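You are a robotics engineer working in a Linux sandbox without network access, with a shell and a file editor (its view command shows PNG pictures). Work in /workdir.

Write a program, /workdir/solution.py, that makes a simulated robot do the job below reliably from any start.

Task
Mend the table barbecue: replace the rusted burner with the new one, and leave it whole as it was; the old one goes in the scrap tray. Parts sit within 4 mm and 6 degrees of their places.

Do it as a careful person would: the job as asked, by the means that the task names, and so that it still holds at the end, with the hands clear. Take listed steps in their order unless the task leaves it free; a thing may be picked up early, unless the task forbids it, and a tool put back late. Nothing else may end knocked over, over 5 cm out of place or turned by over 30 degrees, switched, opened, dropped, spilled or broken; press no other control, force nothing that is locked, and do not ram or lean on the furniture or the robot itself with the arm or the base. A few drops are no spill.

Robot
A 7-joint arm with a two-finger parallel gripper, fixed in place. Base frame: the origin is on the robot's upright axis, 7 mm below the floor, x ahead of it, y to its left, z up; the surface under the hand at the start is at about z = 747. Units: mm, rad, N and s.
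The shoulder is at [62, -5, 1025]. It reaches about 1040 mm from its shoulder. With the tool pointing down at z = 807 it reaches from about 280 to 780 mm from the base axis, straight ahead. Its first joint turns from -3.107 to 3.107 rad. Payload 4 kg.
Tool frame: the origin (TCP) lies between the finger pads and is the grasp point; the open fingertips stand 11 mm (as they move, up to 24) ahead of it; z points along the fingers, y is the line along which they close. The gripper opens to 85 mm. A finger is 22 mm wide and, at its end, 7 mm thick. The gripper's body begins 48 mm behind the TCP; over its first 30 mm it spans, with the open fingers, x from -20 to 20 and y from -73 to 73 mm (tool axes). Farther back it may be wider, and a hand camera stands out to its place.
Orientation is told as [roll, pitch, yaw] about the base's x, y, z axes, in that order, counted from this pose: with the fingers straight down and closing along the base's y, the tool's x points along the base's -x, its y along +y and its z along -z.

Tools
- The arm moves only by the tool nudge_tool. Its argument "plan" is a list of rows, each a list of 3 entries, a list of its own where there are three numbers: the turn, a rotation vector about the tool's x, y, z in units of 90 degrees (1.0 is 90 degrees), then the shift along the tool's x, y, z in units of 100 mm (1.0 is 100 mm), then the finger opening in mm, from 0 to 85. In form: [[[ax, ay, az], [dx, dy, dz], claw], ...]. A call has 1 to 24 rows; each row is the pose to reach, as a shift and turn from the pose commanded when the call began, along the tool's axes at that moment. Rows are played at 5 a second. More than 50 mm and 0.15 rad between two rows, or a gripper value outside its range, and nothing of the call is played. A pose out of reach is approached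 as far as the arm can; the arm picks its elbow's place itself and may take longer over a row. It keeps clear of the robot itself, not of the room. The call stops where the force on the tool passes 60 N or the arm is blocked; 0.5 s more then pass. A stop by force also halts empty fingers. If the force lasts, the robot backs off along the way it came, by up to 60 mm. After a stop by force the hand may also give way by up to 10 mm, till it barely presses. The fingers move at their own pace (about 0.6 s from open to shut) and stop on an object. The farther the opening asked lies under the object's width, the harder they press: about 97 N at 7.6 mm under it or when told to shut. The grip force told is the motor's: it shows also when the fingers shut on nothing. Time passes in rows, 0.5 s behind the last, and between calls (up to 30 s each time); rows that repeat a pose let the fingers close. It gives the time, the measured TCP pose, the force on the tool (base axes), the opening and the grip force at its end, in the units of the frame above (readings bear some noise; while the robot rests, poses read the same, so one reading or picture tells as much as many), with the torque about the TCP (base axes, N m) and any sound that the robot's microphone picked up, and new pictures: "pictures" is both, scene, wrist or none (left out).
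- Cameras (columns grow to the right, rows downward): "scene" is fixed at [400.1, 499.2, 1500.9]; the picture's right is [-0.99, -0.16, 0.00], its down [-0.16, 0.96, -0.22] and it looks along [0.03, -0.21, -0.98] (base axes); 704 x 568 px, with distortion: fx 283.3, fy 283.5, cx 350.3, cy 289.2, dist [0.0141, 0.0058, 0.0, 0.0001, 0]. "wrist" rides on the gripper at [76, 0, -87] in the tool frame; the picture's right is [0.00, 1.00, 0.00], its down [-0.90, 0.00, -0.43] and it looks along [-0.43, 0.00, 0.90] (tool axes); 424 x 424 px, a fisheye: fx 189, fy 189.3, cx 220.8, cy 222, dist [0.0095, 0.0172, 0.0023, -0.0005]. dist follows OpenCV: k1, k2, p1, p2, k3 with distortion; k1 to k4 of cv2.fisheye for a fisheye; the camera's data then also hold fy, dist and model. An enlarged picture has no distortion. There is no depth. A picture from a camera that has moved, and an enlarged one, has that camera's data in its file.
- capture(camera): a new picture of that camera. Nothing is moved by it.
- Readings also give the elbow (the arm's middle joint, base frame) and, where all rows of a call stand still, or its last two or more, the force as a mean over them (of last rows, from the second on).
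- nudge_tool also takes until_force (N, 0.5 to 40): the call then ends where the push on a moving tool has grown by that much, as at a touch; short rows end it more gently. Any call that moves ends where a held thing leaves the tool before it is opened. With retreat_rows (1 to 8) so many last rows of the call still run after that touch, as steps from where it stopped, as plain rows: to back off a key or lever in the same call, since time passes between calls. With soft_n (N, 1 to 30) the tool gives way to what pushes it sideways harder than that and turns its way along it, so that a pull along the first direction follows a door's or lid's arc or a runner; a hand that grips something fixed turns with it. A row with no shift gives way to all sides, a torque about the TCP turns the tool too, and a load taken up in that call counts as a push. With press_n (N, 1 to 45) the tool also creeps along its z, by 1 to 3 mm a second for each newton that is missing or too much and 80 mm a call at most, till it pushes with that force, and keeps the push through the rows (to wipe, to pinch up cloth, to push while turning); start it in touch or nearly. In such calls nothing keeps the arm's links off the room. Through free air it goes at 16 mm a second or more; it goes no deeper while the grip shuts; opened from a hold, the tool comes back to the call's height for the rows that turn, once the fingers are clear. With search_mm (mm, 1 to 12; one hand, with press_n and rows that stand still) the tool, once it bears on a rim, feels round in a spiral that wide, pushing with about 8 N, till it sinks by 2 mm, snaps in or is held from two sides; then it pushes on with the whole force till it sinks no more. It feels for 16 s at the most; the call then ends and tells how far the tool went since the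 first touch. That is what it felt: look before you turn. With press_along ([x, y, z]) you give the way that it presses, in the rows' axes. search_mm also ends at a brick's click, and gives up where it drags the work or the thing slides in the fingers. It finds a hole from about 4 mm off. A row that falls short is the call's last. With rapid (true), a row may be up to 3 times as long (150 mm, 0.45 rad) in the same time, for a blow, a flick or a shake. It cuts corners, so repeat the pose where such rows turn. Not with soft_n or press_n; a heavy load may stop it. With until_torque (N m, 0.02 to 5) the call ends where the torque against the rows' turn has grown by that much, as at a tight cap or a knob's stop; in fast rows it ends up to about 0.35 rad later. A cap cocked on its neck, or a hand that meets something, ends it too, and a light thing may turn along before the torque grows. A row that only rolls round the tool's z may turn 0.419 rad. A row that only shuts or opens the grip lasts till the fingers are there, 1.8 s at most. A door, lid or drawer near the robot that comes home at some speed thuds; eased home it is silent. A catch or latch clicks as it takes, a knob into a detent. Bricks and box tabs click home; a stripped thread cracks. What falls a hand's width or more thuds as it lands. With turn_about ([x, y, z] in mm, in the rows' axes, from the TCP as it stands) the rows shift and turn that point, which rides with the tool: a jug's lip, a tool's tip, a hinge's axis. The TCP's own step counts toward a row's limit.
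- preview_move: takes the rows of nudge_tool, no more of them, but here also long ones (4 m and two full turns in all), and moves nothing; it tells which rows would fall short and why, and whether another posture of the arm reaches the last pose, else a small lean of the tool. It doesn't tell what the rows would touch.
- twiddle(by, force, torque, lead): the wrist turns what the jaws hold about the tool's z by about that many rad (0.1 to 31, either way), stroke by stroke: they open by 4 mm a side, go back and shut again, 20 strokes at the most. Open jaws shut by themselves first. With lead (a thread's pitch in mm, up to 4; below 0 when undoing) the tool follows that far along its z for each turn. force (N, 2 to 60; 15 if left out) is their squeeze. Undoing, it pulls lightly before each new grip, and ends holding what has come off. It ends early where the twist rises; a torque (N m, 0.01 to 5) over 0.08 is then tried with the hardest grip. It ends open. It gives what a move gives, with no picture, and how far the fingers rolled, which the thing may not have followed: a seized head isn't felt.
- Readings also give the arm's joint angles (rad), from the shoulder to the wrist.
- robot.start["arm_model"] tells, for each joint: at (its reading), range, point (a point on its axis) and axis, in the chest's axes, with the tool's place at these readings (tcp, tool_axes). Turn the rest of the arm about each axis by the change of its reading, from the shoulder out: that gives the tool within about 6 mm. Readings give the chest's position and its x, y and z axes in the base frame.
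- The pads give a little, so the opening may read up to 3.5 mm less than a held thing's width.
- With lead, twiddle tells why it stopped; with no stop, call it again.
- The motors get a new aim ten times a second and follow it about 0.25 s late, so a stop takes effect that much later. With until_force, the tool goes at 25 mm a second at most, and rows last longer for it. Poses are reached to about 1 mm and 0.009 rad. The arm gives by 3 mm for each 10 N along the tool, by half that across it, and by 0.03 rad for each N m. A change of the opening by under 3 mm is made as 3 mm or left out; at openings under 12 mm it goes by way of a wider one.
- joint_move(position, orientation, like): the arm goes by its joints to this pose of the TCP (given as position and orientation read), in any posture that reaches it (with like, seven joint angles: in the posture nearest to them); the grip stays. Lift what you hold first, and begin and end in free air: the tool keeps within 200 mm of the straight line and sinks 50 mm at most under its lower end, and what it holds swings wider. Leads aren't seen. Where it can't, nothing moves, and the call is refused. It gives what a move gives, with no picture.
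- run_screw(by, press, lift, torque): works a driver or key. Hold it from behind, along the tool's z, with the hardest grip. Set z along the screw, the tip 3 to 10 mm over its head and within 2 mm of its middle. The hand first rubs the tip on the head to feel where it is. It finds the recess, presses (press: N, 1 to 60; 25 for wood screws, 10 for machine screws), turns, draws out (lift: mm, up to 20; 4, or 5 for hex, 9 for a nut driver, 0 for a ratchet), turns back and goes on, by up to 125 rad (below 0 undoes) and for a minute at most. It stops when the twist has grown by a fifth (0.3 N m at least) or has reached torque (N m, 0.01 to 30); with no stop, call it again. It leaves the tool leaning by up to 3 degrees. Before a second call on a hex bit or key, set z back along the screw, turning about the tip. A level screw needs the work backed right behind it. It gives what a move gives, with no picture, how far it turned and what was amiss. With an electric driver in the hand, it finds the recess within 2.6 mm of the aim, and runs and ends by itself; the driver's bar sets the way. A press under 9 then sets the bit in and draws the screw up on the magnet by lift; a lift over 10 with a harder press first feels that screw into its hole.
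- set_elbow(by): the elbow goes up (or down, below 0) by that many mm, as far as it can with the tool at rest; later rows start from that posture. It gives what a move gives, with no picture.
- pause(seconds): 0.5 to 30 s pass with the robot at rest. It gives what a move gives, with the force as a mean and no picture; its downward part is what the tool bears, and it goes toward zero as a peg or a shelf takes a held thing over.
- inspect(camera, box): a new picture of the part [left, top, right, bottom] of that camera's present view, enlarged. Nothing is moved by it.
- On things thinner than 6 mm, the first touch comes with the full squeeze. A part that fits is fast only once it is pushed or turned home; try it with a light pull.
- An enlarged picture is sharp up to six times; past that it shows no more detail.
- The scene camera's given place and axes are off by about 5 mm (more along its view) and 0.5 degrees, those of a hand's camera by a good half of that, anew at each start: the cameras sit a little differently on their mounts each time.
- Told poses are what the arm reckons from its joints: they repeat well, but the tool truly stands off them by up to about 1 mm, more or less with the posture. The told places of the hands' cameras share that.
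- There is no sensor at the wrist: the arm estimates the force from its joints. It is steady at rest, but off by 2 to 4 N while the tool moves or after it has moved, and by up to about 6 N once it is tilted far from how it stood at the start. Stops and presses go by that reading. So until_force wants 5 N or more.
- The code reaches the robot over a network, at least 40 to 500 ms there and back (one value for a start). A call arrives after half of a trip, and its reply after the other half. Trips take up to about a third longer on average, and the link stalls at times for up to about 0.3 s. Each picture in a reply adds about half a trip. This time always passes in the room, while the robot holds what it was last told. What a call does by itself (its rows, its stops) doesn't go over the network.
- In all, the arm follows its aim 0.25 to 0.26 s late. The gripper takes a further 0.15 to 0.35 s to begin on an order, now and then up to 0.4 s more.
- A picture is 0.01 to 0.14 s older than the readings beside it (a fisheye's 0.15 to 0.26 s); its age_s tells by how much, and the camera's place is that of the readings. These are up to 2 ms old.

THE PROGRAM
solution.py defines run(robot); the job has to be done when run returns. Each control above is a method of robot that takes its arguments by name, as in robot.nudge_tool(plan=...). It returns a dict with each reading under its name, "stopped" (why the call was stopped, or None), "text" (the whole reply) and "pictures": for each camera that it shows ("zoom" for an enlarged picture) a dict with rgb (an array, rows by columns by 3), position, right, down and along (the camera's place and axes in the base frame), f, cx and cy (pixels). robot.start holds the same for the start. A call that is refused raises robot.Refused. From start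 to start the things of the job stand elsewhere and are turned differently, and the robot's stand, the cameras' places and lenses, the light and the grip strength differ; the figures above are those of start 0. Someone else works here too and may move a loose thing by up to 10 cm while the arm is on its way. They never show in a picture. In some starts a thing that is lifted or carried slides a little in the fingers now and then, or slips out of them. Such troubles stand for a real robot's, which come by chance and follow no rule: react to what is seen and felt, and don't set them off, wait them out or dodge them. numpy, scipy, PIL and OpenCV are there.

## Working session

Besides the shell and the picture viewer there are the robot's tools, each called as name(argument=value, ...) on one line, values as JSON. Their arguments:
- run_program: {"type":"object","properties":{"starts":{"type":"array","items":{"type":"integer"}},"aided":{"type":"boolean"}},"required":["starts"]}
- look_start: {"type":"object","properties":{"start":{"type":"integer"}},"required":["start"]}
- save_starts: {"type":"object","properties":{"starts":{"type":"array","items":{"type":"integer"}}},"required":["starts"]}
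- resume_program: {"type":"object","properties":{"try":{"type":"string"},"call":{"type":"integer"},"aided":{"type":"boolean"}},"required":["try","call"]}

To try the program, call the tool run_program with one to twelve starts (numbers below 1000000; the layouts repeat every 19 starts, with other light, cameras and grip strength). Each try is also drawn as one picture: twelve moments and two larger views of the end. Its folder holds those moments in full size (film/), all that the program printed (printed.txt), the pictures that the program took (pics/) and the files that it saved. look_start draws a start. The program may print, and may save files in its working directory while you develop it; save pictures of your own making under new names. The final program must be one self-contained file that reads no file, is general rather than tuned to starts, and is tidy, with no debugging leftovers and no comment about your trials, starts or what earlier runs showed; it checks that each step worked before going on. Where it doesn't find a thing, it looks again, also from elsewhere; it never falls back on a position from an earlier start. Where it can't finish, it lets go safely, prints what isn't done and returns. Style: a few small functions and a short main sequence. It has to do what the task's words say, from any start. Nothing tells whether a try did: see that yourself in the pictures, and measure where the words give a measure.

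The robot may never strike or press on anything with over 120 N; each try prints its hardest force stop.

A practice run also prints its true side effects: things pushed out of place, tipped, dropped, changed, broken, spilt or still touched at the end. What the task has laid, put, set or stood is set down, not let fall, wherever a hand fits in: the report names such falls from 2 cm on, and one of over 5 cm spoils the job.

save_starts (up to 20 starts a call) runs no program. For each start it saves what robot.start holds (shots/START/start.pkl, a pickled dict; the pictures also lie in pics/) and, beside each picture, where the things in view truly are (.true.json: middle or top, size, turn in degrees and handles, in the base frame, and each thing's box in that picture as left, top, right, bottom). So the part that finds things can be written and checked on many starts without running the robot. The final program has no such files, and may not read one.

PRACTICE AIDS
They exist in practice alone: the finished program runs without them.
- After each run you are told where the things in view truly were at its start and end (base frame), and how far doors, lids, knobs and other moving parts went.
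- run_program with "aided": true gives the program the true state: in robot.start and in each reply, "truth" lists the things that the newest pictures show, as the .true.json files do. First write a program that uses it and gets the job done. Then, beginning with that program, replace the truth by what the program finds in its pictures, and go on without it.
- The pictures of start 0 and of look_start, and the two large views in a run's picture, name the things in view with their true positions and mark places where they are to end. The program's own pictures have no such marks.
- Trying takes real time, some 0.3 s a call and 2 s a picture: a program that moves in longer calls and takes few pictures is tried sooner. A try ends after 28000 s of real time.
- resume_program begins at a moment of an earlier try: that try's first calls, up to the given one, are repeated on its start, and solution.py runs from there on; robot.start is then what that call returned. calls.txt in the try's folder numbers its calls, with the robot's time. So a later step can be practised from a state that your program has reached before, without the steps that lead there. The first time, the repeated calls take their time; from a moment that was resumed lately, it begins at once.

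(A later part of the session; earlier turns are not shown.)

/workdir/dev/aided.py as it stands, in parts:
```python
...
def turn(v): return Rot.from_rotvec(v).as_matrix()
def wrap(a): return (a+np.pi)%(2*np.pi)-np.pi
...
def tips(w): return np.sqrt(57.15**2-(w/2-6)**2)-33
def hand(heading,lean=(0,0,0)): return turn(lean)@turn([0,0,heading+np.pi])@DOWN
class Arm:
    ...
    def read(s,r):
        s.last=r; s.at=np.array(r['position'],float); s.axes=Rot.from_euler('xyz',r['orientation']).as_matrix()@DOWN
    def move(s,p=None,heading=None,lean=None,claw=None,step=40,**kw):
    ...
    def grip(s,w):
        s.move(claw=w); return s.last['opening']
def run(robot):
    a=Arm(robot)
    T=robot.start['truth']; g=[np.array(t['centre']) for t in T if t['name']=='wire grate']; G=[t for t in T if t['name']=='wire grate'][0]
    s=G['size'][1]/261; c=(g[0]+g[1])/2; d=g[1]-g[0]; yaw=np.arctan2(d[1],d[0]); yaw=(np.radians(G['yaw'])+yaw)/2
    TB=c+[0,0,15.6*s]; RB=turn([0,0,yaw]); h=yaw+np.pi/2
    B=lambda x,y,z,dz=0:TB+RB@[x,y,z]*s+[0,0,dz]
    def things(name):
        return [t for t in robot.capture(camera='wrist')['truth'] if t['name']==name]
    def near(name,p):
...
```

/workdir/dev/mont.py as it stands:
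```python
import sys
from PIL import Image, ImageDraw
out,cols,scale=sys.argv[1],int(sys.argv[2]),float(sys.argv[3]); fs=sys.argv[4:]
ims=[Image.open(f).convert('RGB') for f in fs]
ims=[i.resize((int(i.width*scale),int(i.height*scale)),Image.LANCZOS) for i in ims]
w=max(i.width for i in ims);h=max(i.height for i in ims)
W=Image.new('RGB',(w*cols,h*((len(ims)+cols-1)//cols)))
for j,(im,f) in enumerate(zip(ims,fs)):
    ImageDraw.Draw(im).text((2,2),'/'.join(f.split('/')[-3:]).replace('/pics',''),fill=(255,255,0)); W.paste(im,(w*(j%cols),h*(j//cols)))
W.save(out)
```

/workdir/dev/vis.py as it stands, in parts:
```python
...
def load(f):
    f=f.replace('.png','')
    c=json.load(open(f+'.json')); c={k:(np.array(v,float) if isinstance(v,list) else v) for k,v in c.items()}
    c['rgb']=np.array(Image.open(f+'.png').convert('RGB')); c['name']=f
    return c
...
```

View /workdir/pics/a.png

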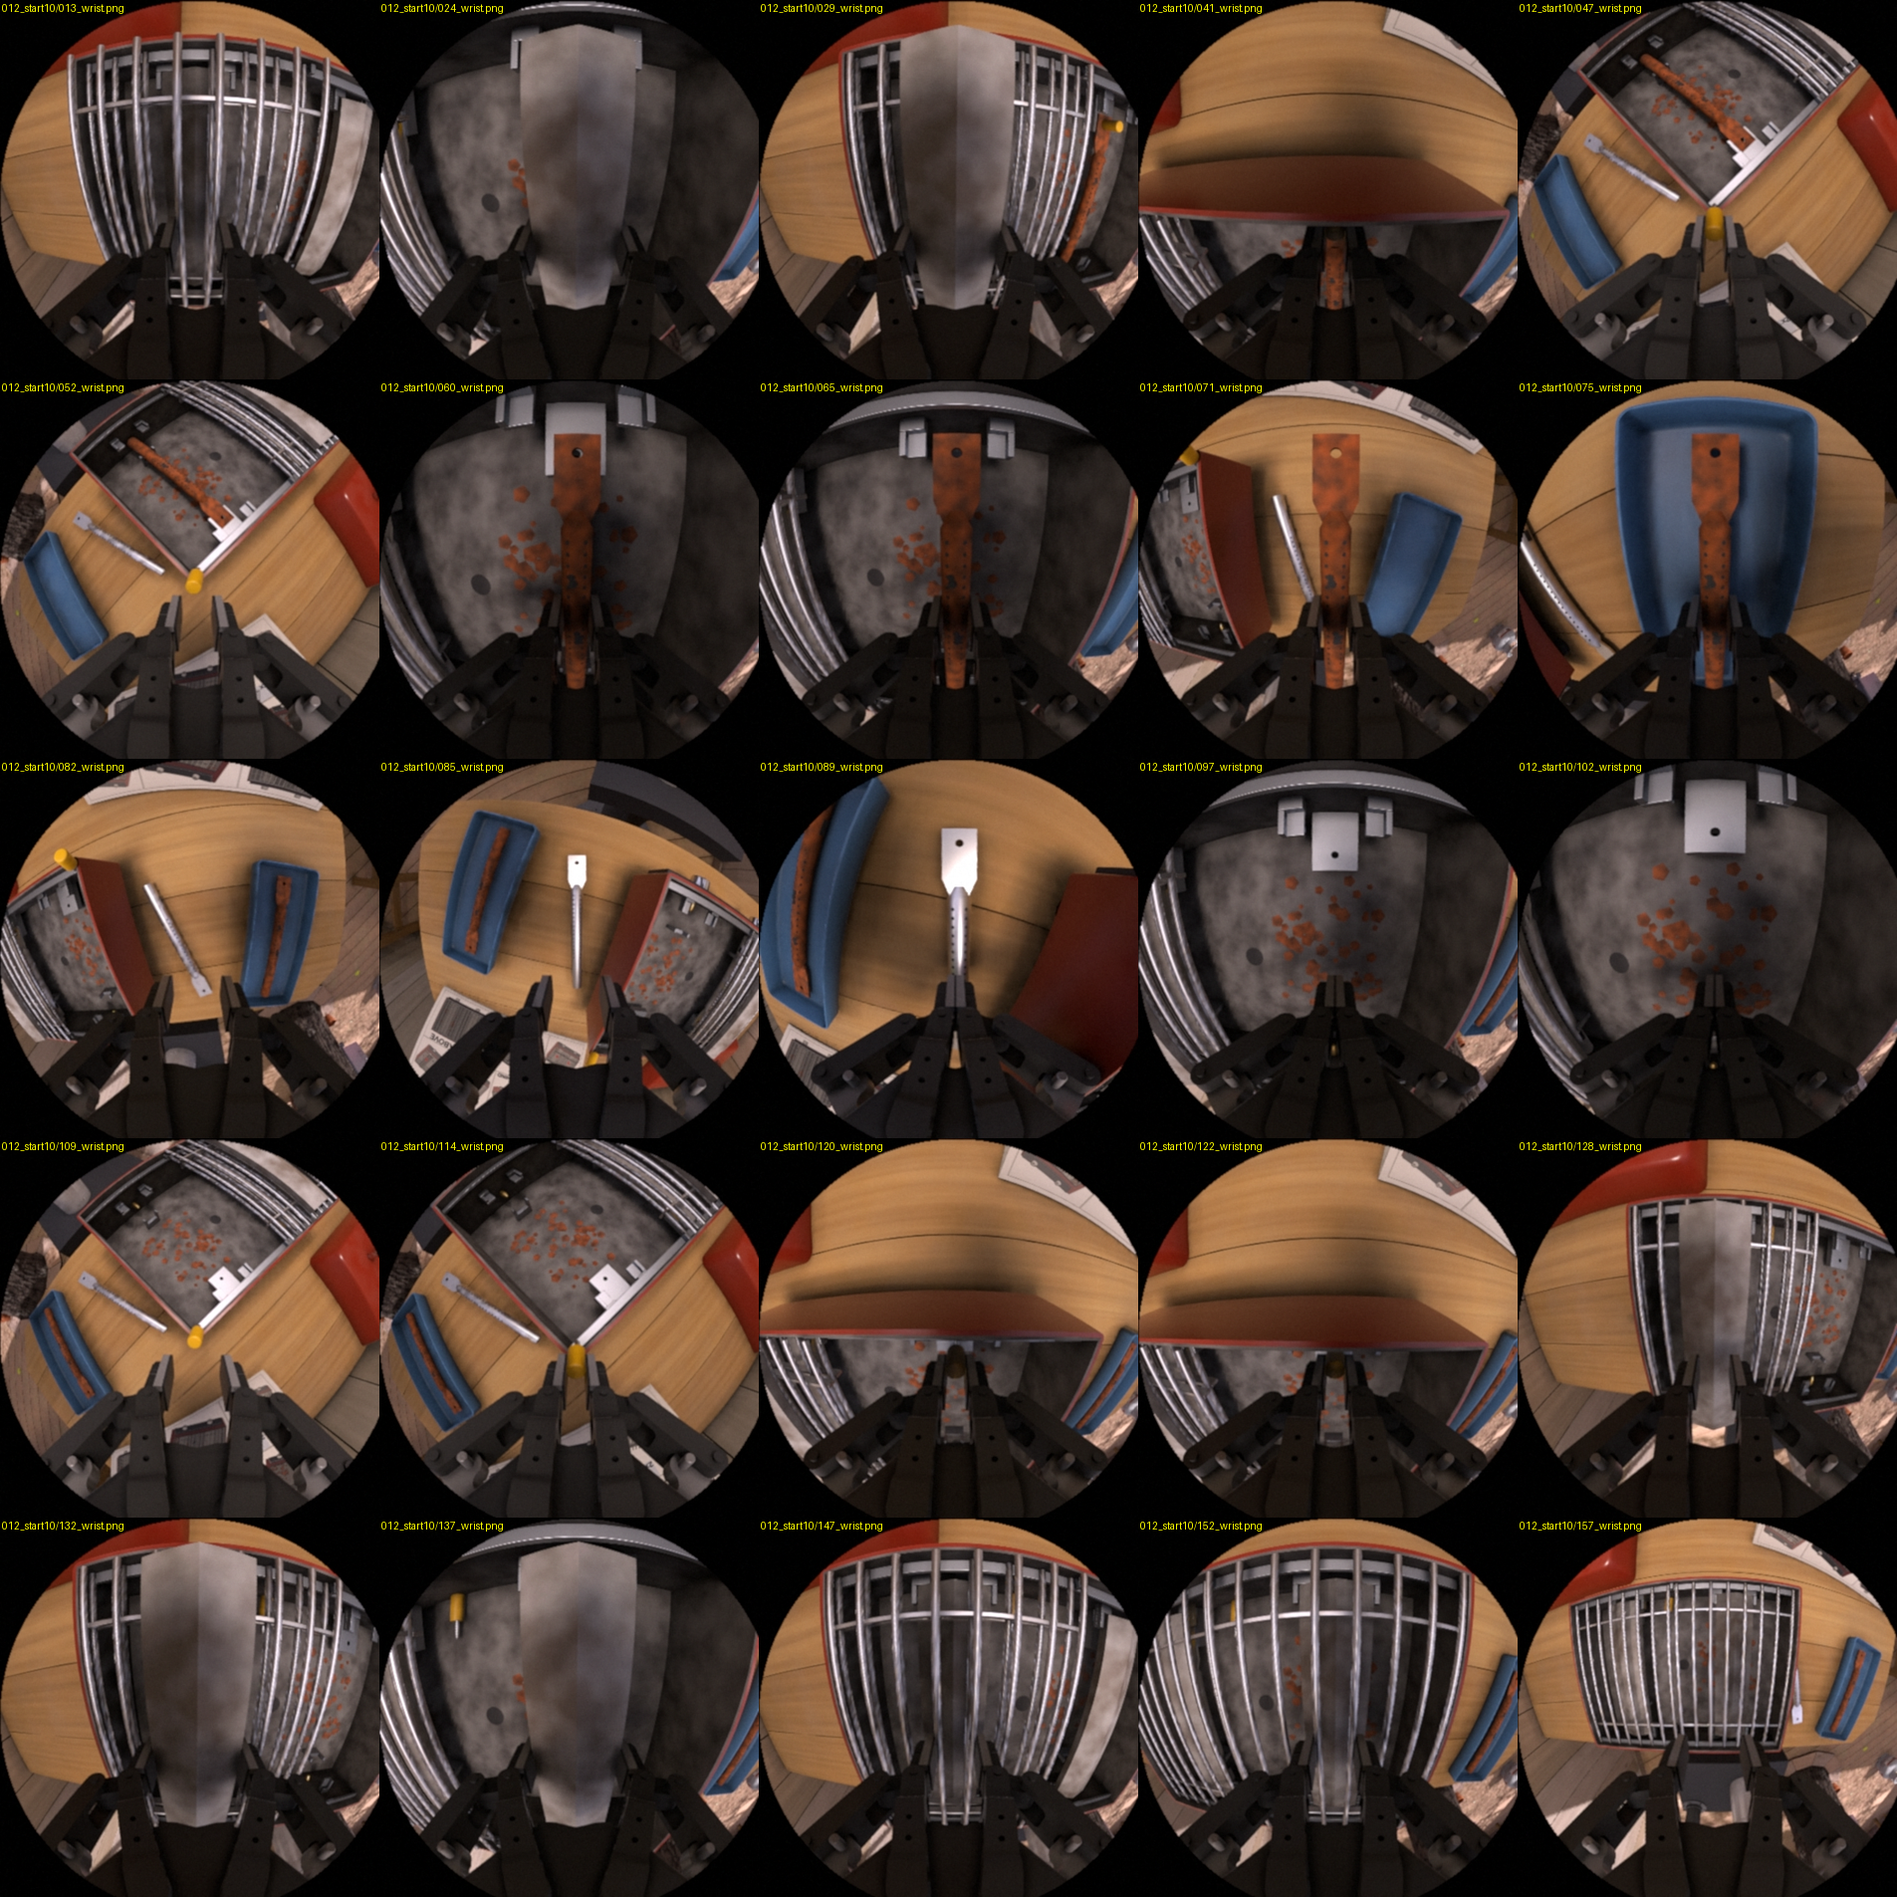

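```bash
cd /workdir && grep -h inspect runs/005_start10/calls.txt runs/008_start10/calls.txt | cut -c1-160 | head -24; python3 - <<'E'
import json,glob
for f in sorted(glob.glob('runs/005_start10/pics/*zoom.json'))[:14]:
    c=json.load(open(f)); print(f[-14:],{k:c[k] for k in c if k not in('position','right','down','along')})
c=json.load(open('runs/005_start10/pics/000_wrist.json')); print(c)
for i in range(19):
    c=json.load(open(f'shots/{i}/pics/000_wrist.json')); print(i,c['f'],c['fy'],c['cx'],c['cy'],c['dist'],c.get('age_s'))
E
grep -n "def zoom" -A12 dev/lib1.py
```

```text
12 25.1 s inspect
23 40.9 s inspect
24 41.3 s inspect
26 43.3 s inspect
29 47.4 s inspect
31 49.7 s inspect
12 25.1 s inspect
25 43.7 s inspect
26 44.2 s inspect
29 47.0 s inspect
30 47.5 s inspect
33 49.8 s inspect
34 50.3 s inspect
35 50.8 s inspect
38 55.6 s inspect
39 56.1 s inspect
42 58.9 s inspect
43 59.4 s inspect
46 63.5 s inspect
49 67.7 s inspect
52 74.0 s inspect
/016_zoom.json {'f': 409.1, 'cx': 214.2, 'cy': 104.5, 'age_s': 0.164}
/030_zoom.json {'f': 668.0, 'cx': 215.6, 'cy': 690.4, 'age_s': 0.179}
/031_zoom.json {'f': 881.2, 'cx': 215.9, 'cy': -84.2, 'age_s': 0.186}
/033_zoom.json {'f': 956.1, 'cx': 216.3, 'cy': 115.0, 'age_s': 0.164}
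/037_zoom.json {'f': 953.3, 'cx': 216.3, 'cy': 330.1, 'age_s': 0.154}
/039_zoom.json {'f': 942.0, 'cx': 107.7, 'cy': 330.6, 'age_s': 0.159}
{'position': [415.4, -233.3, 1149.8], 'right': [0.0007, 1.0, -0.0008], 'down': [0.9026, -0.0003, 0.4305], 'along': [0.4305, -0.0011, -0.9026], 'f': 189.0, 'cx': 220.8, 'cy': 222.0, 'fy': 189.3, 'dist': [0.0095, 0.0172, 0.0023, -0.0005], 'model': 'fisheye', 'age_s': 0.165}
0 189.0 189.3 220.8 222.0 [0.0095, 0.0172, 0.0023, -0.0005] 0.202
1 189.0 189.3 220.8 222.0 [0.0095, 0.0172, 0.0023, -0.0005] 0.22
2 189.0 189.3 220.8 222.0 [0.0095, 0.0172, 0.0023, -0.0005] 0.164
3 189.0 189.3 220.8 222.0 [0.0095, 0.0172, 0.0023, -0.0005] 0.191
4 189.0 189.3 220.8 222.0 [0.0095, 0.0172, 0.0023, -0.0005] 0.216
5 189.0 189.3 220.8 222.0 [0.0095, 0.0172, 0.0023, -0.0005] 0.191
6 189.0 189.3 220.8 222.0 [0.0095, 0.0172, 0.0023, -0.0005] 0.221
7 189.0 189.3 220.8 222.0 [0.0095, 0.0172, 0.0023, -0.0005] 0.191
8 189.0 189.3 220.8 222.0 [0.0095, 0.0172, 0.0023, -0.0005] 0.208
9 189.0 189.3 220.8 222.0 [0.0095, 0.0172, 0.0023, -0.0005] 0.208
10 189.0 189.3 220.8 222.0 [0.0095, 0.0172, 0.0023, -0.0005] 0.165
11 189.0 189.3 220.8 222.0 [0.0095, 0.0172, 0.0023, -0.0005] 0.231
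12 189.0 189.3 220.8 222.0 [0.0095, 0.0172, 0.0023, -0.0005] 0.231
13 189.0 189.3 220.8 222.0 [0.0095, 0.0172, 0.0023, -0.0005] 0.188
14 189.0 189.3 220.8 222.0 [0.0095, 0.0172, 0.0023, -0.0005] 0.181
15 189.0 189.3 220.8 222.0 [0.0095, 0.0172, 0.0023, -0.0005] 0.19
16 189.0 189.3 220.8 222.0 [0.0095, 0.0172, 0.0023, -0.0005] 0.182
17 189.0 189.3 220.8 222.0 [0.0095, 0.0172, 0.0023, -0.0005] 0.156
18 189.0 189.3 220.8 222.0 [0.0095, 0.0172, 0.0023, -0.0005] 0.193
```

```bash
cd /workdir && python3 - <<'E'
import pickle,numpy as np,json
from scipy.spatial.transform import Rotation as Rot
for i in range(19):
    s=pickle.load(open(f'shots/{i}/start.pkl','rb')); c=s['pictures']['wrist']
    R=Rot.from_euler('xyz',s['orientation']).as_matrix()@np.diag([-1.,1,-1])
    print(i,(R.T@(np.array(c['position'])-s['position'])).round(1),(R.T@c['along']).round(3),(R.T@c['right']).round(3),s['position'],np.round(s['joint angles'],2))
print(s.keys())
E
```

```text
0 [ 76.2  -1.3 -86.8] [-0.43   0.002  0.903] [ 0.001  1.    -0.002] [433.9, 263.5, 1080.6] [ 0.46  0.36 -0.23  1.31  0.08  1.48  2.46]
1 [ 75.8  -0.9 -86.7] [-0.43  -0.001  0.903] [-0.002  1.     0.   ] [366.7, 310.5, 1060.4] [ 0.8   0.31  0.01  1.44 -0.    1.39  2.36]
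2 [ 76.1  -1.1 -86.6] [-0.43  -0.     0.903] [0.002 1.    0.001] [193.3, 417.3, 1076.8] [ 1.27  0.3   0.01  1.4  -0.    1.44  1.89]
3 [ 76.2  -0.8 -86.7] [-0.429  0.001  0.903] [-0.001  1.    -0.001] [250.7, 385.5, 1096.4] [ 1.24  0.28  0.18  1.37 -0.05  1.5   2.08]
4 [ 76.1  -1.3 -86.9] [-0.43  -0.001  0.903] [-0.001  1.     0.   ] [359.7, 110.4, 1132.8] [ 2.19 -0.44  1.27  1.6   0.43  1.67  2.25]
5 [ 76.3  -0.7 -87. ] [-0.431  0.     0.903] [-0.  1. -0.] [-96.9, 362.6, 1109.5] [ 1.31  0.31 -0.94  1.41  0.25  1.54  0.91]
6 [ 76.3  -0.9 -86.8] [-0.43  -0.     0.903] [-0.001  1.     0.   ] [342.6, 153.7, 1129.7] [ 0.25  0.03 -0.25  1.56  0.    1.56  2.64]
7 [ 76.3  -1.1 -87. ] [-0.431 -0.001  0.902] [-0.002  1.    -0.   ] [244.4, 354.3, 1074.3] [ 1.05  0.22 -0.04  1.52  0.01  1.4   2.04]
8 [ 76.   -0.9 -86.8] [-0.43   0.     0.903] [0. 1. 0.] [345.8, 303.5, 1091.2] [ 0.78  0.25 -0.05  1.42  0.01  1.47  2.32]
9 [ 76.1  -0.8 -87.1] [-0.43  -0.001  0.903] [0.001 1.    0.001] [312.8, -337.5, 1047.6] [-0.91  0.28  0.03  1.52 -0.01  1.34 -2.2 ]
10 [ 76.1  -0.8 -86.7] [-0.43  -0.001  0.903] [-0.001  1.     0.001] [491.5, -232.5, 1063.1] [-0.13  0.47  0.62  1.26 -0.26  1.49 -2.43]
11 [ 76.1  -0.8 -86.6] [-0.431 -0.     0.902] [0.    1.    0.001] [436.3, 145.3, 1069.5] [-0.3   0.36 -0.95  1.5   0.29  1.43  2.48]
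12 [ 76.1  -1.  -87. ] [-0.43   0.002  0.903] [ 0.     1.    -0.002] [448.2, -101.0, 1131.9] [-0.02  0.21  0.32  1.36 -0.06  1.59 -2.82]
13 [ 76.2  -0.6 -86.9] [-0.429 -0.     0.904] [-0.  1. -0.] [162.4, 426.2, 1020.1] [ 1.31  0.34 -0.02  1.54  0.01  1.27  1.8 ]
14 [ 76.1  -1.  -86.6] [-0.43   0.     0.903] [0.003 1.    0.001] [459.8, -1.7, 1087.1] [ 0.95  0.6   1.67  1.52 -0.6   1.67 -2.47]
15 [ 76.2  -1.2 -86.8] [-0.431  0.001  0.903] [-0.001  1.    -0.002] [385.0, 331.3, 1124.6] [ 0.8   0.36  0.02  1.16 -0.01  1.62  2.35]
16 [ 76.3  -1.4 -86.9] [-0.431 -0.     0.902] [-0.001  1.    -0.   ] [106.4, 361.1, 1095.4] [ 1.42  0.12 -0.03  1.57  0.    1.45  1.7 ]
17 [ 76.4  -0.8 -86.8] [-0.43  -0.     0.903] [-0.001  1.    -0.   ] [271.1, 261.0, 1116.6] [ 0.88  0.05 -0.01  1.58  0.    1.51  2.26]
18 [ 76.1  -1.2 -87.1] [-0.429 -0.     0.903] [0.001 1.    0.001] [381.7, 312.1, 1062.1] [ 0.77  0.33  0.01  1.4  -0.    1.41  2.38]
dict_keys(['stopped', 'text', 't', 'position', 'orientation', 'contact_force', 'moment', 'opening', 'grip_force', 'joint angles', 'elbow', 'chest position', 'chest axes', 'pictures', 'arm_model'])
```

```bash
cd /workdir && grep -n -i "inspect\|zoom(" runs/005_start10/solution.py runs/008_start10/solution.py | cut -c1-260; grep -n -B1 -A10 "def look\|def zoom\|def peek" runs/008_start10/solution.py | head -40; python3 dev/mont.py pics/a.png 4 1.1 $(ls runs/008_start10/pics/*zoom.png | head -12)
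```

```text
runs/005_start10/solution.py:41:    robot.inspect(camera='wrist',box=[140,180,300,340])
runs/005_start10/solution.py:52:    robot.inspect(camera='wrist',box=[180,70,260,150])
runs/005_start10/solution.py:53:    robot.inspect(camera='wrist',box=[180,240,260,320])
runs/005_start10/solution.py:55:    robot.inspect(camera='wrist',box=[180,200,260,280])
runs/005_start10/solution.py:58:    robot.inspect(camera='wrist',box=[180,160,260,240])
runs/005_start10/solution.py:60:    robot.inspect(camera='wrist',box=[200,160,280,240])
runs/008_start10/solution.py:38:            robot.inspect(camera='wrist',box=[int(u-h),int(v-h),int(u+h),int(v+h)])
32-    a=Arm(robot)
33:    def looks(p,R,pts):
34-        a.go(p,R,claw=85); a.show()
35-        c=robot.capture(camera='wrist')['pictures']['wrist']
36-        for P,h in pts:
37-            u,v=np.clip(pix(c,P),h,424-h)
38-            robot.inspect(camera='wrist',box=[int(u-h),int(v-h),int(u+h),int(v+h)])
39-    looks([600,0,930],down(0),[([570,-20,865],36),([550,64,820],45)])
40-    looks([520,20,930],down(0),[([570,-20,865],36),([550,64,820],45)])
41-    looks([410,30,930],down(0),[([310,64,820],45),([305,-20,865],36),([305,154,865],36)])
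42-    looks([560,40,930],down(1.57),[([570,-20,865],36),([550,64,820],45)])
43-    looks([340,40,930],down(1.57),[([310,64,820],45),([305,-20,865],36)])
```

View /workdir/pics/a.png

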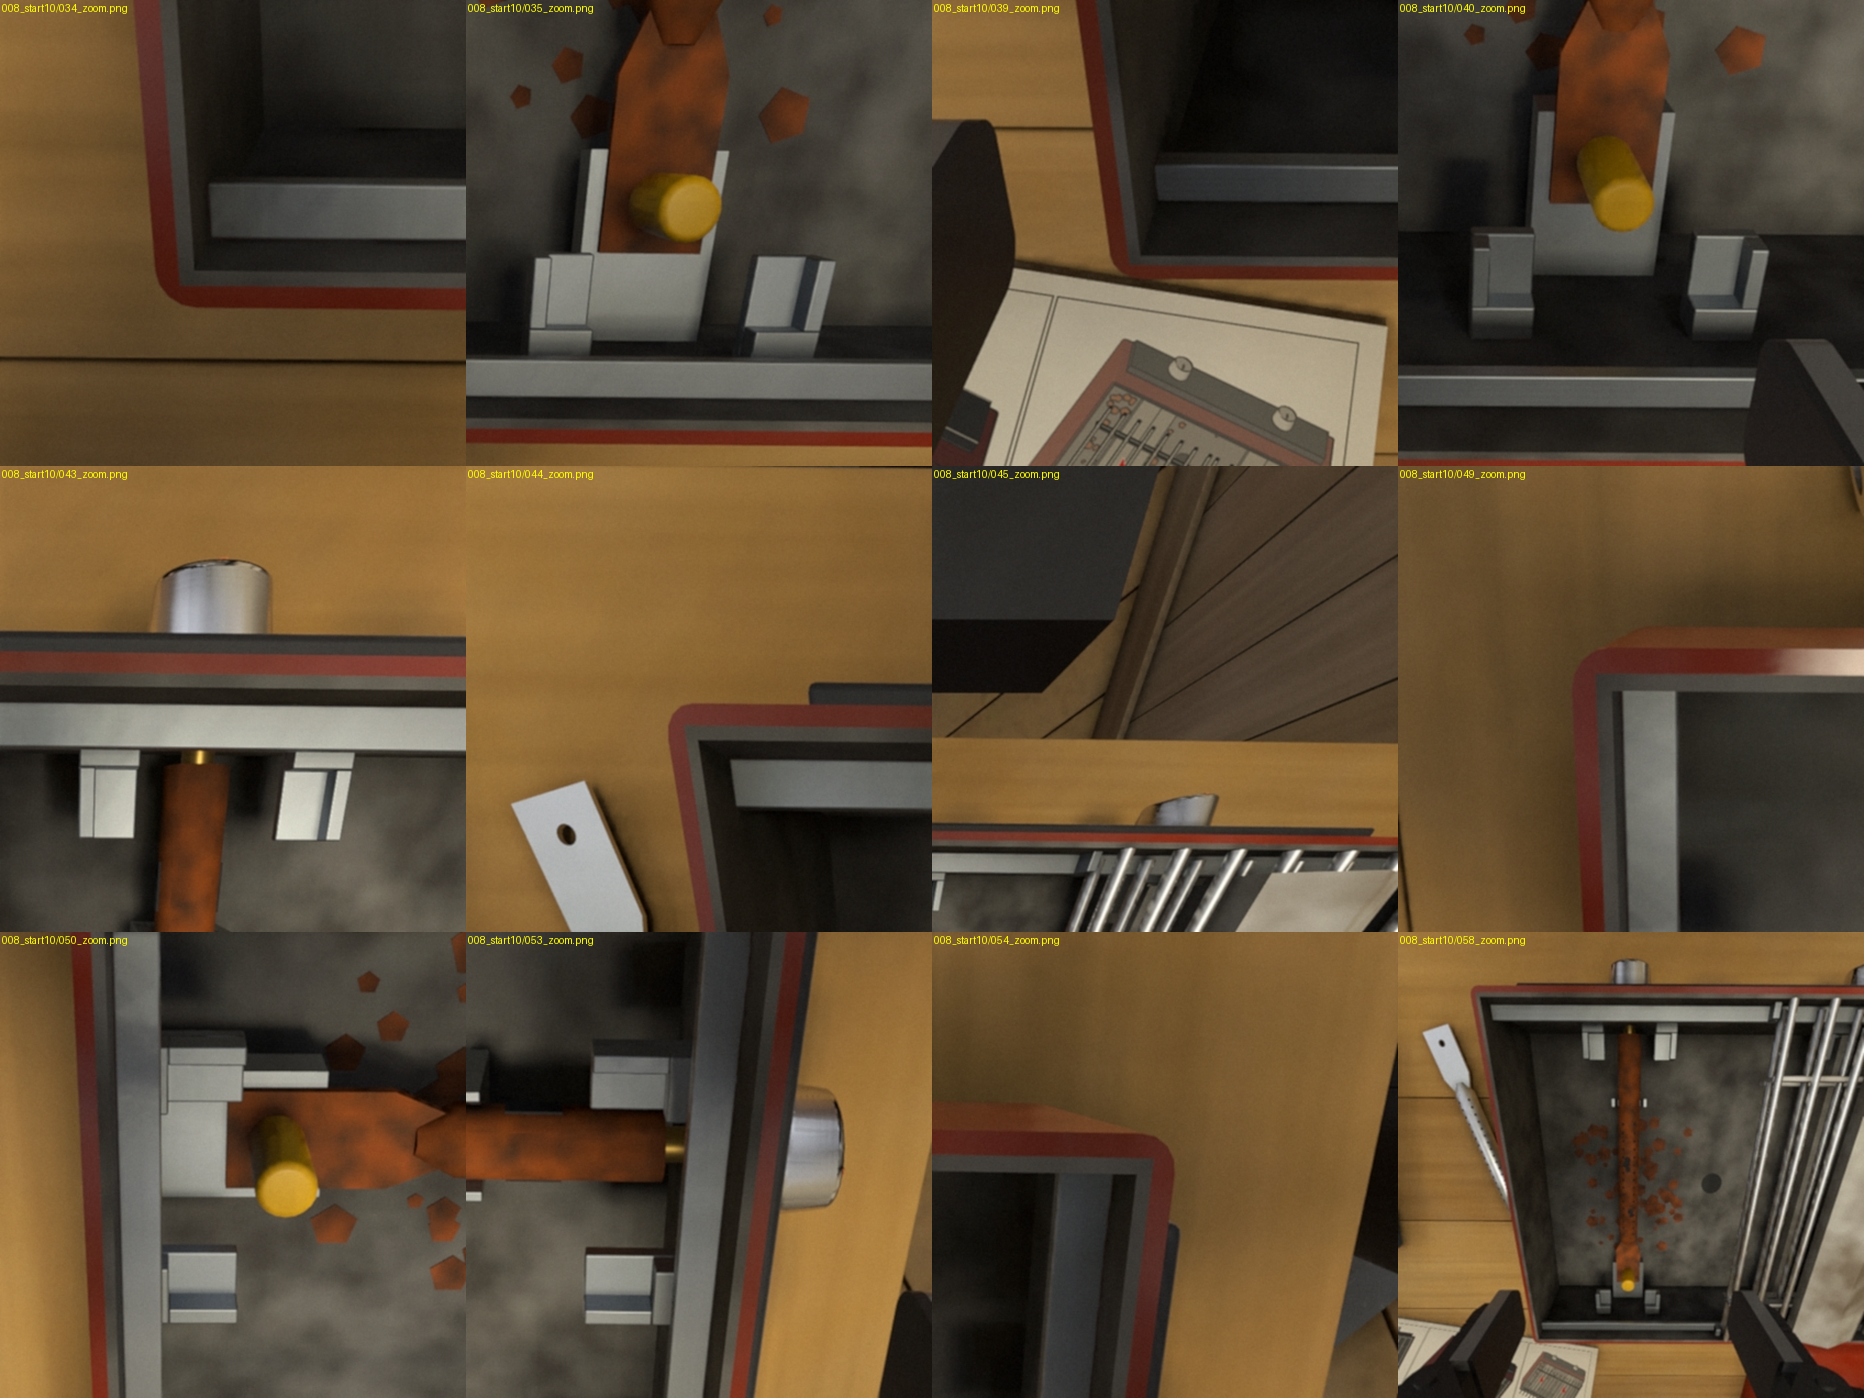

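```bash
cd /workdir && df -h . | tail -1 && python3 - <<'E'
src=open('dev/aided.py').read()
head=src[:src.index('def run(robot):')]
body='''
import pickle
def project(c,P):
    d=np.asarray(P,float)-c['position']; x,y,z=d@c['right'],d@c['down'],d@c['along']
    r=np.hypot(x,y)+1e-9; t=np.arctan2(r,z); k=c['dist']; td=t*(1+k[0]*t**2+k[1]*t**4)
    return np.array([c['cx']+c['f']*x/r*td,c['cy']+c['f']*y/r*td])
def run(robot):
    REC=[]
    try: job(robot,REC)
    finally: pickle.dump(REC,open('rec.pkl','wb'))
def job(robot,REC):
    a=Arm(robot)
    T=robot.start['truth']; g=[np.array(t['centre']) for t in T if t['name']=='wire grate']; G=[t for t in T if t['name']=='wire grate'][0]
    s=G['size'][1]/261; c=(g[0]+g[1])/2; d=g[1]-g[0]; yaw=np.arctan2(d[1],d[0]); yaw=np.radians(G['yaw'])+wrap(2*(yaw-np.radians(G['yaw'])))/4
    TB=c+[0,0,15.6*s]; RB=turn([0,0,yaw]); h=yaw+np.pi/2
    B=lambda x,y,z,dz=0:TB+RB@[x,y,z]*s+[0,0,dz]
    loc=lambda p:(RB.T@(np.array(p)-TB)/s)
    cam={}
    def shot(tag,P=None,half=45):
        if P is None: r=robot.capture(camera='wrist'); c=r['pictures']['wrist']; cam.update(c)
        else:
            u,v=np.clip(project(cam,P),half,424-half); r=robot.inspect(camera='wrist',box=[int(u-half),int(v-half),int(u+half),int(v+half)]); c=r['pictures']['zoom']
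        REC.append(dict(tag=tag,truth=r.get('truth'),at=a.at,axes=a.axes,opening=a.last['opening'],TB=TB,yaw=yaw,s=s,cam={k:c[k] for k in c if k!='rgb'},png=cv2.imencode('.png',c['rgb'])[1]))
        return r['truth']
    def near(name,p,tag):
        ts=[t for t in shot(tag) if t['name']==name]
        return min(ts,key=lambda t:np.linalg.norm(t['centre']-p)) if ts else None
    def log(tag,name=None):
        l=a.last; x=''; t=None
        if name:
            t=near(name,a.at,tag)
            if t: x=f"inhand {(a.axes.T@(t['centre']-a.at)).round(0)} tilt {t['tilt']} yaw {round(np.degrees(wrap(np.radians(t['yaw'])-yaw)))} B {loc(t['centre']).round(0)}"
        print(tag,l['t'],loc(a.at).round(0),'F',(RB.T@l['contact_force']).round(0),'M',(RB.T@l['moment']).round(1),'o',l['opening'],'S' if l['stopped'] else '',x)
        return t
    def take(p,hd,w,tag,name,lean=(0,0,0)):
        z=hand(hd,lean)[:,2]
        a.move(p-z*35,hd,lean,claw=w); a.move(p,step=8,until_force=10); log('at '+tag); a.grip(0); log('took '+tag,name)
    def put(p,w,tag,name,gap=18):
        z=a.R[:,2]
        a.move(p-z*gap,step=15,until_force=12); t=log('over '+tag,name)
        if t and name!='burner pin':
            off=t['centre']-a.at; off[2]=0
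            if 1.5<np.linalg.norm(off)<30: p=p-off; a.move(p-z*gap)
        a.move(p+z*.5,step=4,until_force=7); log('put '+tag); a.grip(w); a.move(a.p-z*45,step=15); log('left '+tag,name)
    def carry(p,z,hd=None,lean=None):
        if a.p[2]<z: a.move([*a.p[:2],z],step=20)
        a.move([*p[:2],z],hd,lean,step=30)
    def view(P,hd,lean,dist):
        R=hand(hd,lean); a.move(P-R@[-.25,0,.97]*dist-R@[76,0,-87],hd,lean)
    zg=tips(29)-8; zt=tips(56*s)-8; zb=24-8
    carry(B(0,0,0),max(a.p[2],TB[2]+170),h)
    view(B(0,0,0),h,[0,0,0],270); shot('overview')
    for i,(dh,ln,x) in enumerate([(0,(.4,0,0),40),(1.2,(0,.4,0),40),(-1.2,(0,-.35,0),40),(0,(-.35,0,0),40)]):
        view(B(x,0,0),h+dh,RB@ln,225); shot('cal%d'%i); print('cal',loc(a.at).round(0),(a.at-a.p).round(1),a.last['joint angles'])
    carry(B(280,0,0),B(0,0,110)[2],h,[0,0,0]); shot('side')
    carry(B(90,0,0),B(0,0,55)[2],h); log('see grate','wire grate')
    take(B(90,0,-11.4,zg),h,40*s,'grate','wire grate'); carry(B(-88,0,0),B(0,0,50)[2]); put(B(-88,0,1.6,zg),40*s,'grate','wire grate')
    carry(B(90,0,0),B(0,0,55)[2]); log('see tent','flame tent'); take(B(90,0,-46.3,zt),h,70*s,'tent','flame tent'); carry(B(-100,0,0),B(0,0,45)[2]); put(B(-100,0,2,zt),66*s,'tent','flame tent')
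    hp=h+np.pi
    carry(B(90,92,0),B(0,0,65)[2],hp); a.move(B(90,100,10),claw=23); log('see pin','burner pin'); shot('see pin z',B(90,96,-55),35)
    tip=np.array([4,0,32+18*s]); pp=B(90,96,-84)
    take(pp-hand(hp)@tip,hp,23,'pin','burner pin'); a.move(a.p+[0,0,30],step=4); log('pulled','burner pin'); shot('pulled z',a.at+a.axes@[4,0,35],35); print(a.last['joint angles'])
    opts=[]
    for sy in(-1,1):
        out=RB@[1,sy,0]/2**.5; lean=np.cross(UP,out)*np.radians(23); hd=np.arctan2(-out[1],-out[0]); R=hand(hd,lean)
        p=B(170.5,125.1*sy,-13.4)-R@tip; opts.append((abs(np.linalg.norm(p-R[:,2]*310-[60,0,1025])-480),p,hd,lean))
    print([round(o[0]) for o in opts]); _,pk,hd,lean=min(opts,key=lambda o:o[0])
    carry(pk-hand(hd,lean)[:,2]*40,B(0,0,80)[2],hd,lean); put(pk,23,'pin','burner pin'); shot('left pin z',pk+a.axes@[4,0,28],30); print(a.last['joint angles'])
    carry(B(90,-8,0),B(0,0,85)[2],h,[0,0,0]); a.move(B(90,-8,20)); log('see old','rusted burner'); take(B(90,-8,-68.6,zb),h,36,'old','rusted burner')
    a.move(B(90,12,-68.3,zb),step=4,until_force=20); log('slid'); a.move(B(90,12,-50,zb),step=6,until_force=10); a.move(B(90,1,-36,zb),step=6,until_force=10); log('free','rusted burner')
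    carry(B(200,0,0),B(0,0,55)[2]); carry(B(330,0,0),B(0,0,55)[2])
    for k in range(2):
        t=near('scrap tray',a.at,'tray'); th=np.radians(t['yaw']+90); th=h+wrap(2*(th-h))/2; p=np.array([*t['centre'][:2],t['foot_top_z'][0]+4+9.5*s+zb]); print('tray',loc(t['centre']).round(0),t['yaw'])
        carry(p,a.p[2],th)
    put(p,36,'old','rusted burner',45)
    carry(B(280,0,0),B(0,0,70)[2],h)
    for k in range(6):
        t=near('burner',B(280,0,-120),'see new'); c=np.array(t['centre']); print('new',loc(c).round(0),t['yaw'],t['tilt']); th=np.radians(t['yaw']+90)
        if np.linalg.norm((c-a.p)[:2])>35 or abs(wrap(th-a.heading))>.1: carry(c,B(0,0,70)[2],th); continue
        gap=(loc(c)[0]-182.3)*s
        if gap>73: break
        phi=np.arcsin((74-gap)/100)*.92; ax=np.array([np.cos(th),np.sin(th),0]); ax*=np.sign(ax@RB[:,1]); lean=ax*phi; e=min(7,(9.5*s-1-20*np.sin(phi))/np.cos(phi))
        z=hand(th,lean)[:,2]; p=c-z*(tips(26)-e); print('drag',gap,np.degrees(phi),e)
        a.move(p-z*170,th,lean,claw=26); a.move(p-z*35,step=20,until_force=12); take(p,th,26,'drag','burner',lean); a.move(a.p+RB[:,0]*(80-gap)+UP,step=10,until_force=15); log('dragged'); a.grip(28); a.move(a.p-z*40); a.move(a.p+UP*30); a.move([*a.p[:2],B(0,0,70)[2]],None,[0,0,0])
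    a.move(c+UP*(zb+60),th,claw=30,step=20,until_force=12); log('low new','burner')
    take(c+UP*(zb+.5),th,30,'new','burner'); print(a.last['joint angles'])
    carry(a.p,B(0,0,55)[2]); carry(B(90,0,0),B(0,0,55)[2],h); t=log('above new','burner'); off=t['centre']-a.at; off[2]=0
    if np.linalg.norm(off)>30: off*=0
    a.move(B(90,0,-36,zb)-off,step=15,until_force=10); log('in')
    a.move(B(90,11,-50,zb)-off,step=6,until_force=10); a.move(B(90,11,-68.6,zb)-off,step=4,until_force=7); log('down','burner')
    a.move(B(90,-8.6,-68.4,zb)-off,step=4,until_force=12); log('on','burner'); a.grip(36); a.move(a.p+UP*45,step=15); log('left new','burner'); shot('left new z',B(90,96,-66),30)
    carry(pk-hand(hd,lean)[:,2]*45,B(0,0,85)[2]); a.move(pk-hand(hd,lean)[:,2]*45,hd,lean,claw=26); log('see pin2','burner pin'); shot('see pin2 z',pk+a.axes@[4,0,28],30); take(pk,hd,26,'pin2','burner pin',lean)
    a.move(a.p-a.R[:,2]*30,step=10); carry(pp-hand(hp)@tip,B(0,0,80)[2],hp,[0,0,0]); a.move(pp-hand(hp)@tip+UP*30,step=15); t=log('above','burner pin'); shot('above z',a.at+a.axes@[4,0,35],35)
    p=pp-hand(hp)@tip
    if t and np.linalg.norm(t['centre']-a.at)<50: p[:2]+=(pp-t['centre'])[:2]*.7
    for dx,dy in((0,0),(0,1.5),(0,-1.5),(1.5,0),(-1.5,0)):
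        q=p+RB@[dx,dy,0]; a.move(q+UP*21); a.move(q+UP*8,step=2,until_force=8); log('probe')
        if a.at[2]<q[2]+13: break
    a.move(q-UP*4,step=3,until_force=25); log('pinned','burner pin'); a.grip(23); a.move(a.p+UP*45,step=15); log('left pin2','burner pin'); shot('left pin2 z',B(90,96,-55),35)
    carry(B(-100,0,0),B(0,0,75)[2],h); t=log('see tent2','flame tent'); take(np.array([*t['centre'][:2],t['foot_top_z'][0]+zt]),h,66*s,'tent2','flame tent')
    carry(B(90,0,0),B(0,0,45)[2]); put(B(90,0,-46.3,zt),70*s,'tent2','flame tent')
    carry(B(-88,0,0),B(0,0,60)[2]); log('see grate2','wire grate'); take(B(-88,0,1.6,zg),h,40*s,'grate2','wire grate'); carry(B(90,0,0),B(0,0,50)[2]); put(B(90,0,-11.4,zg),40*s,'grate2','wire grate')
    a.move(B(160,-30,170))
    for t in shot('end'):
        if 'size' in t and 'centre' in t: print('END',t['name'],loc(t['centre']).round(0),t['tilt'],round(np.degrees(wrap(np.radians(t['yaw'])-yaw))))
'''
open('dev/aided2.py','w').write(head+body)
open('solution.py','w').write(head+body)
E
```

```text
/dev/vda        252G  1.5G   80G   2% /
```

run_program(starts=[0,2], aided=true)

```text
start 0: the program ran to its end; ended at 320 s after 212 calls; force stops 1, the hardest at 68 N; side effects: tg tent on the floor; picture: runs/014_start0/film.png
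truly, at the start (base frame, mm): burner middle [190.0, 583.0, 802.0], turned -45.0 degrees; burner middle [415.0, 409.0, 756.0], turned -42.0 degrees; flame tent middle [196.0, 589.0, 833.0], turned -45.0 degrees; flame tent middle [312.0, 473.0, 833.0], turned -45.0 degrees; wire grate middle [196.0, 589.0, 851.0], turned -45.0 degrees; wire grate middle [312.0, 473.0, 851.0], turned -45.0 degrees; scrap top [517.0, 252.0, 751.0], turned -33.0 degrees; scrap tray middle [517.0, 252.0, 764.0], turned -33.0 degrees; second barbecue dial middle [209.0, 370.0, 803.0], turned to 0.0 degrees (shut 0.0, open 90.0); table barbecue middle [250.0, 527.0, 806.0], turned -45.0 degrees
truly, at the end (base frame, mm): burner middle [404.0, 420.0, 756.0], turned -38.0 degrees; flame tent middle [195.0, 588.0, 833.0], turned -46.0 degrees; flame tent middle [-61.0, 172.0, 55.0], turned 91.0 degrees; wire grate middle [194.0, 589.0, 851.0], turned -45.0 degrees; wire grate middle [312.0, 472.0, 851.0], turned -45.0 degrees; burner pin middle [360.0, 300.0, 753.0], turned -80.0 degrees; rusted burner middle [323.0, 465.0, 794.0], turned -55.0 degrees; scrap top [517.0, 252.0, 751.0], turned -33.0 degrees; second barbecue dial middle [208.0, 369.0, 803.0], turned to 0.0 degrees (shut 0.0, open 90.0); table barbecue middle [249.0, 526.0, 806.0], turned -45.0 degrees; first barbecue dial middle [92.0, 486.0, 803.0], turned to 0.0 degrees (shut 0.0, open 90.0); scrap tray middle [517.0, 252.0, 764.0], turned -33.0 degrees; leaflet middle [689.0, 586.0, 876.0], turned -46.0 degrees
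truly, parts that move: second barbecue dial turns from 0 (shut) to 90 (open) degrees: 0 at the start, 0 to 0 on the way, 0 at the end; first barbecue dial turns from 0 (shut) to 90 (open) degrees: 0 at the start, 0 to 0 on the way, 0 at the end
30. -119.]
see pin2 245.9 [ 210. -140.   79.] F [-1. -0. -1.] M [ 0.1 -0.3 -0. ] o 26.0  inhand [-52. 120. 144.] tilt 90 yaw -35 B [ 260.  -97. -123.]
at pin2 250.2 [ 189. -143.   33.] F [-0.  1. -1.] M [ 0.  -0.1  0.2] o 26.0  
took pin2 251.6 [ 188. -142.   34.] F [-1.  0. -2.] M [ 0.  -0.1  0. ] o 0.0  inhand [-51. 120.  98.] tilt 90 yaw -35 B [ 260.  -97. -123.]
above 261.2 [ 90. 100.   2.] F [-2.  0. -1.] M [-0.1 -0.2  0.1] o 0.0  
probe 265.6 [ 90. 100. -22.] F [-1.  1. -1.] M [-0.  -0.1  0. ] o 0.0  
pinned 267.3 [ 91. 101. -35.] F [-1.  2. -1.] M [-0.2 -0.2  0.1] o 0.0  
left pin2 271.0 [ 90. 100.  14.] F [-1.  1. -1.] M [-0.  -0.2 -0.1] o 22.7  
see tent2 280.2 [-99.   1.  74.] F [-2.  0. -2.] M [ 0.1 -0.3  0. ] o 22.7  inhand [ -2.   9. 100.] tilt 0 yaw -1 B [-90.  -2. -35.]
at tent2 283.8 [-91.  -0.  14.] F [-1.  1.  1.] M [-0.1 -0.1 -0. ] o 60.8 S 
STOP 286.0 stopped in row 1: the held thing left the tool; the commanded pose is now the measured one
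took tent2 286.0 [-87.   3.  29.] F [-1.  0. -0.] M [-0.1 -0.1 -0. ] o 0.0 S inhand [-4. -3. 59.] tilt 0 yaw -1 B [-90.  -2. -35.]
over tent2 292.7 [91.  1. -9.] F [ 1.  1. -2.] M [-0.1  0.1  0.1] o 0.0  inhand [  -3. -165.   25.] tilt 0 yaw -1 B [-90.  -2. -35.]
put tent2 295.0 [ 91.   1. -31.] F [-2. -0. -0.] M [ 0.  -0.2  0. ] o 0.0  
left tent2 298.1 [90.  1. 20.] F [-2. -1. -3.] M [ 0.1 -0.4  0. ] o 64.4  inhand [  -2. -164.   50.] tilt 0 yaw -1 B [-90.  -2. -35.]
see grate2 301.9 [-88.  -1.  60.] F [-1.  1. -2.] M [-0.  -0.1  0.1] o 64.4  inhand [ 0. -3. 57.] tilt 0 yaw 0 B [-91.  -0.  -2.]
at grate2 306.0 [-88.  -0.  22.] F [-1. -0.  3.] M [-0.1 -0.3  0.1] o 36.7  
took grate2 307.4 [-89.   1.  21.] F [-0. -0.  2.] M [ 0.  -0.3  0. ] o 26.3  inhand [ 0.  1. 22.] tilt 0 yaw 0 B [-87.   1.  -2.]
over grate2 312.7 [90.  1. 27.] F [-2. -0.  3.] M [-0.1 -0.6  0. ] o 26.3  inhand [-0.  1. 22.] tilt 2 yaw 0 B [92.  1.  3.]
put grate2 314.8 [90.  0. 14.] F [-0.  0. -3.] M [-0.2 -0.1 -0.1] o 26.3 S 
left grate2 317.7 [90.  0. 64.] F [-1.  1. -2.] M [-0.1 -0.1 -0.1] o 36.4  inhand [-1.  0. 73.] tilt 0 yaw 0 B [ 90.  -1. -16.]
END burner [ 202.   30. -119.] 0 7
END flame tent [-90.  -2. -35.] 0 -1
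END flame tent [  34. -520. -885.] 159 136
END wire grate [-91.  -2. -16.] 0 0
END wire grate [ 90.  -1. -16.] 0 0
END burner pin [ 260.  -97. -123.] 90 -35
END rusted burner [104.   2. -78.] 7 -10
END table barbecue [  0.  -8. -65.] 0 0
END scrap tray [ 419.  -12. -111.] 0 12
END leaflet [293. 378.  12.] 0 -1

start 2: the program ran to its end; ended at 291 s after 192 calls; force stops 0; side effects: none; picture: runs/014_start2/film.png
truly, at the start (base frame, mm): burner middle [317.0, 450.0, 745.0], turned 137.0 degrees; flame tent middle [60.0, 625.0, 823.0], turned -42.0 degrees; flame tent middle [185.0, 513.0, 823.0], turned -42.0 degrees; wire grate middle [60.0, 625.0, 842.0], turned -42.0 degrees; wire grate middle [185.0, 513.0, 842.0], turned -42.0 degrees; scrap top [395.0, 317.0, 740.0], turned -52.0 degrees; second barbecue dial middle [86.0, 403.0, 793.0], turned to 0.0 degrees (shut 0.0, open 90.0); table barbecue middle [119.0, 565.0, 796.0], turned -42.0 degrees; first barbecue dial middle [-39.0, 515.0, 793.0], turned to 0.0 degrees (shut 0.0, open 90.0); scrap tray middle [395.0, 317.0, 753.0], turned -52.0 degrees
truly, at the end (base frame, mm): burner middle [180.0, 506.0, 792.0], turned -41.0 degrees; flame tent middle [62.0, 619.0, 823.0], turned -45.0 degrees; flame tent middle [140.0, 526.0, 824.0], turned -46.0 degrees; wire grate middle [62.0, 620.0, 842.0], turned -45.0 degrees; wire grate middle [183.0, 495.0, 836.0], turned -45.0 degrees; burner pin middle [211.0, 232.0, 742.0], turned -158.0 degrees; rusted burner middle [393.0, 313.0, 749.0], turned -55.0 degrees; scrap top [395.0, 317.0, 740.0], turned -52.0 degrees; table barbecue middle [118.0, 555.0, 796.0], turned -45.0 degrees; scrap tray middle [395.0, 317.0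, 753.0], turned -52.0 degrees; leaflet middle [572.0, 605.0, 876.0], turned -45.0 degrees
truly, parts that move: second barbecue dial turns from 0 (shut) to 90 (open) degrees: 0 at the start, 0 to 0 on the way, 0 at the end; first barbecue dial turns from 0 (shut) to 90 (open) degrees: 0 at the start, 0 to 0 on the way, 0 at the end
-0. -0.] M [-0.  -0.  -0.1] o 25.9  
took pin2 212.1 [ 188. -142.   33.] F [-0.  0. -0.] M [-0.1  0.  -0.1] o 0.0  
above 221.6 [ 90. 100.  11.] F [ 2. -4. 14.] M [ 0. -0.  0.] o 0.0  
probe 225.2 [ 91. 100.  11.] F [ 1. -2.  3.] M [ 0.   0.  -0.1] o 0.0 S 
probe 227.9 [ 89. 102.  11.] F [ 1. -1.  2.] M [-0.   0.3 -0.1] o 0.0 S 
probe 230.6 [ 90. 101.  11.] F [ 0. -1.  1.] M [ 0.1  0.2 -0.1] o 0.0 S 
probe 233.3 [ 91. 102.  11.] F [ 0. -1.  0.] M [ 0. -0. -0.] o 0.0 S 
probe 236.0 [ 89. 102.  11.] F [ 1. -1. -1.] M [ 0.1  0.2 -0. ] o 0.0 S 
pinned 238.2 [ 89. 102.  11.] F [ 0. -0.  1.] M [-0.1  0.1 -0.1] o 0.0 S 
left pin2 241.8 [ 89. 102.  59.] F [-2.  0. -3.] M [ 0.  -0.2 -0.1] o 22.7  inhand [ 287. -208.  169.] tilt 90 yaw -116 B [ 311. -205. -123.]
see tent2 250.8 [-100.    0.   75.] F [-0.  1. -2.] M [-0.2  0.1 -0.1] o 22.7  inhand [-3.  4. 57.] tilt 5 yaw -3 B [-96.  -3.  13.]
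at tent2 255.0 [-96.  -2.  17.] F [-1. -0.  3.] M [ 0.1  0.1 -0.1] o 62.1  
took tent2 256.8 [-96.  -2.  18.] F [-1. -1.  7.] M [ 0.  -0.2 -0.4] o 53.6  inhand [-0. -1.  4.] tilt 5 yaw -2 B [-97.  -2.  13.]
over tent2 262.9 [90.  1. 25.] F [-0.  1. -6.] M [-0.2  0.1 -0. ] o 53.1 S inhand [ 0. -1.  5.] tilt 4 yaw 0 B [89.  1. 20.]
put tent2 264.7 [90.  1. 25.] F [ 0.  1. -6.] M [-0.3 -0.  -0.2] o 53.1 S 
left tent2 267.8 [90.  0. 74.] F [-1.  0. -2.] M [-0.1  0.  -0.1] o 65.6  inhand [-19. -46. 102.] tilt 35 yaw -2 B [ 41. -21. -36.]
see grate2 270.2 [-88.  -0.  59.] F [-1.  1. -2.] M [-0.2 -0.1 -0.1] o 65.9  inhand [-2.  3. 70.] tilt 0 yaw -3 B [-85.  -3. -16.]
at grate2 274.5 [-88.  -0.  18.] F [-1.  0. -0.] M [-0.1  0.   0. ] o 38.1  
took grate2 275.9 [-88.  -0.  18.] F [-0.  0. -1.] M [-0.1  0.  -0. ] o 0.0  inhand [-2.  3. 31.] tilt 0 yaw -3 B [-85.  -3. -16.]
over grate2 281.5 [90.  0. 24.] F [-1.  1. -1.] M [-0.2  0.   0. ] o 0.0  inhand [-14.   7.  44.] tilt 36 yaw -2 B [ 97. -15. -23.]
put grate2 285.0 [84. 15. 10.] F [-1.  0.  1.] M [-0.1 -0.2 -0. ] o 0.0 S 
left grate2 288.2 [82. 15. 58.] F [-1.  0. -2.] M [-0.1  0.1 -0.1] o 38.1  inhand [-29.  18.  75.] tilt 35 yaw -3 B [101. -16. -22.]
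END burner [ 91.  -9. -69.] 0 1
END flame tent [-84.  -3. -36.] 0 -3
END flame tent [ 45. -22. -35.] 34 -4
END wire grate [-85.  -3. -16.] 0 -3
END wire grate [101. -16. -22.] 35 -3
END burner pin [ 311. -205. -123.] 90 -116
END rusted burner [ 398.  -10. -115.] 41 -13
END table barbecue [  6. -14. -65.] 0 -3
END scrap tray [ 397.   -6. -111.] 0 -10
END leaflet [332. 350.  21.] 0 -3
```

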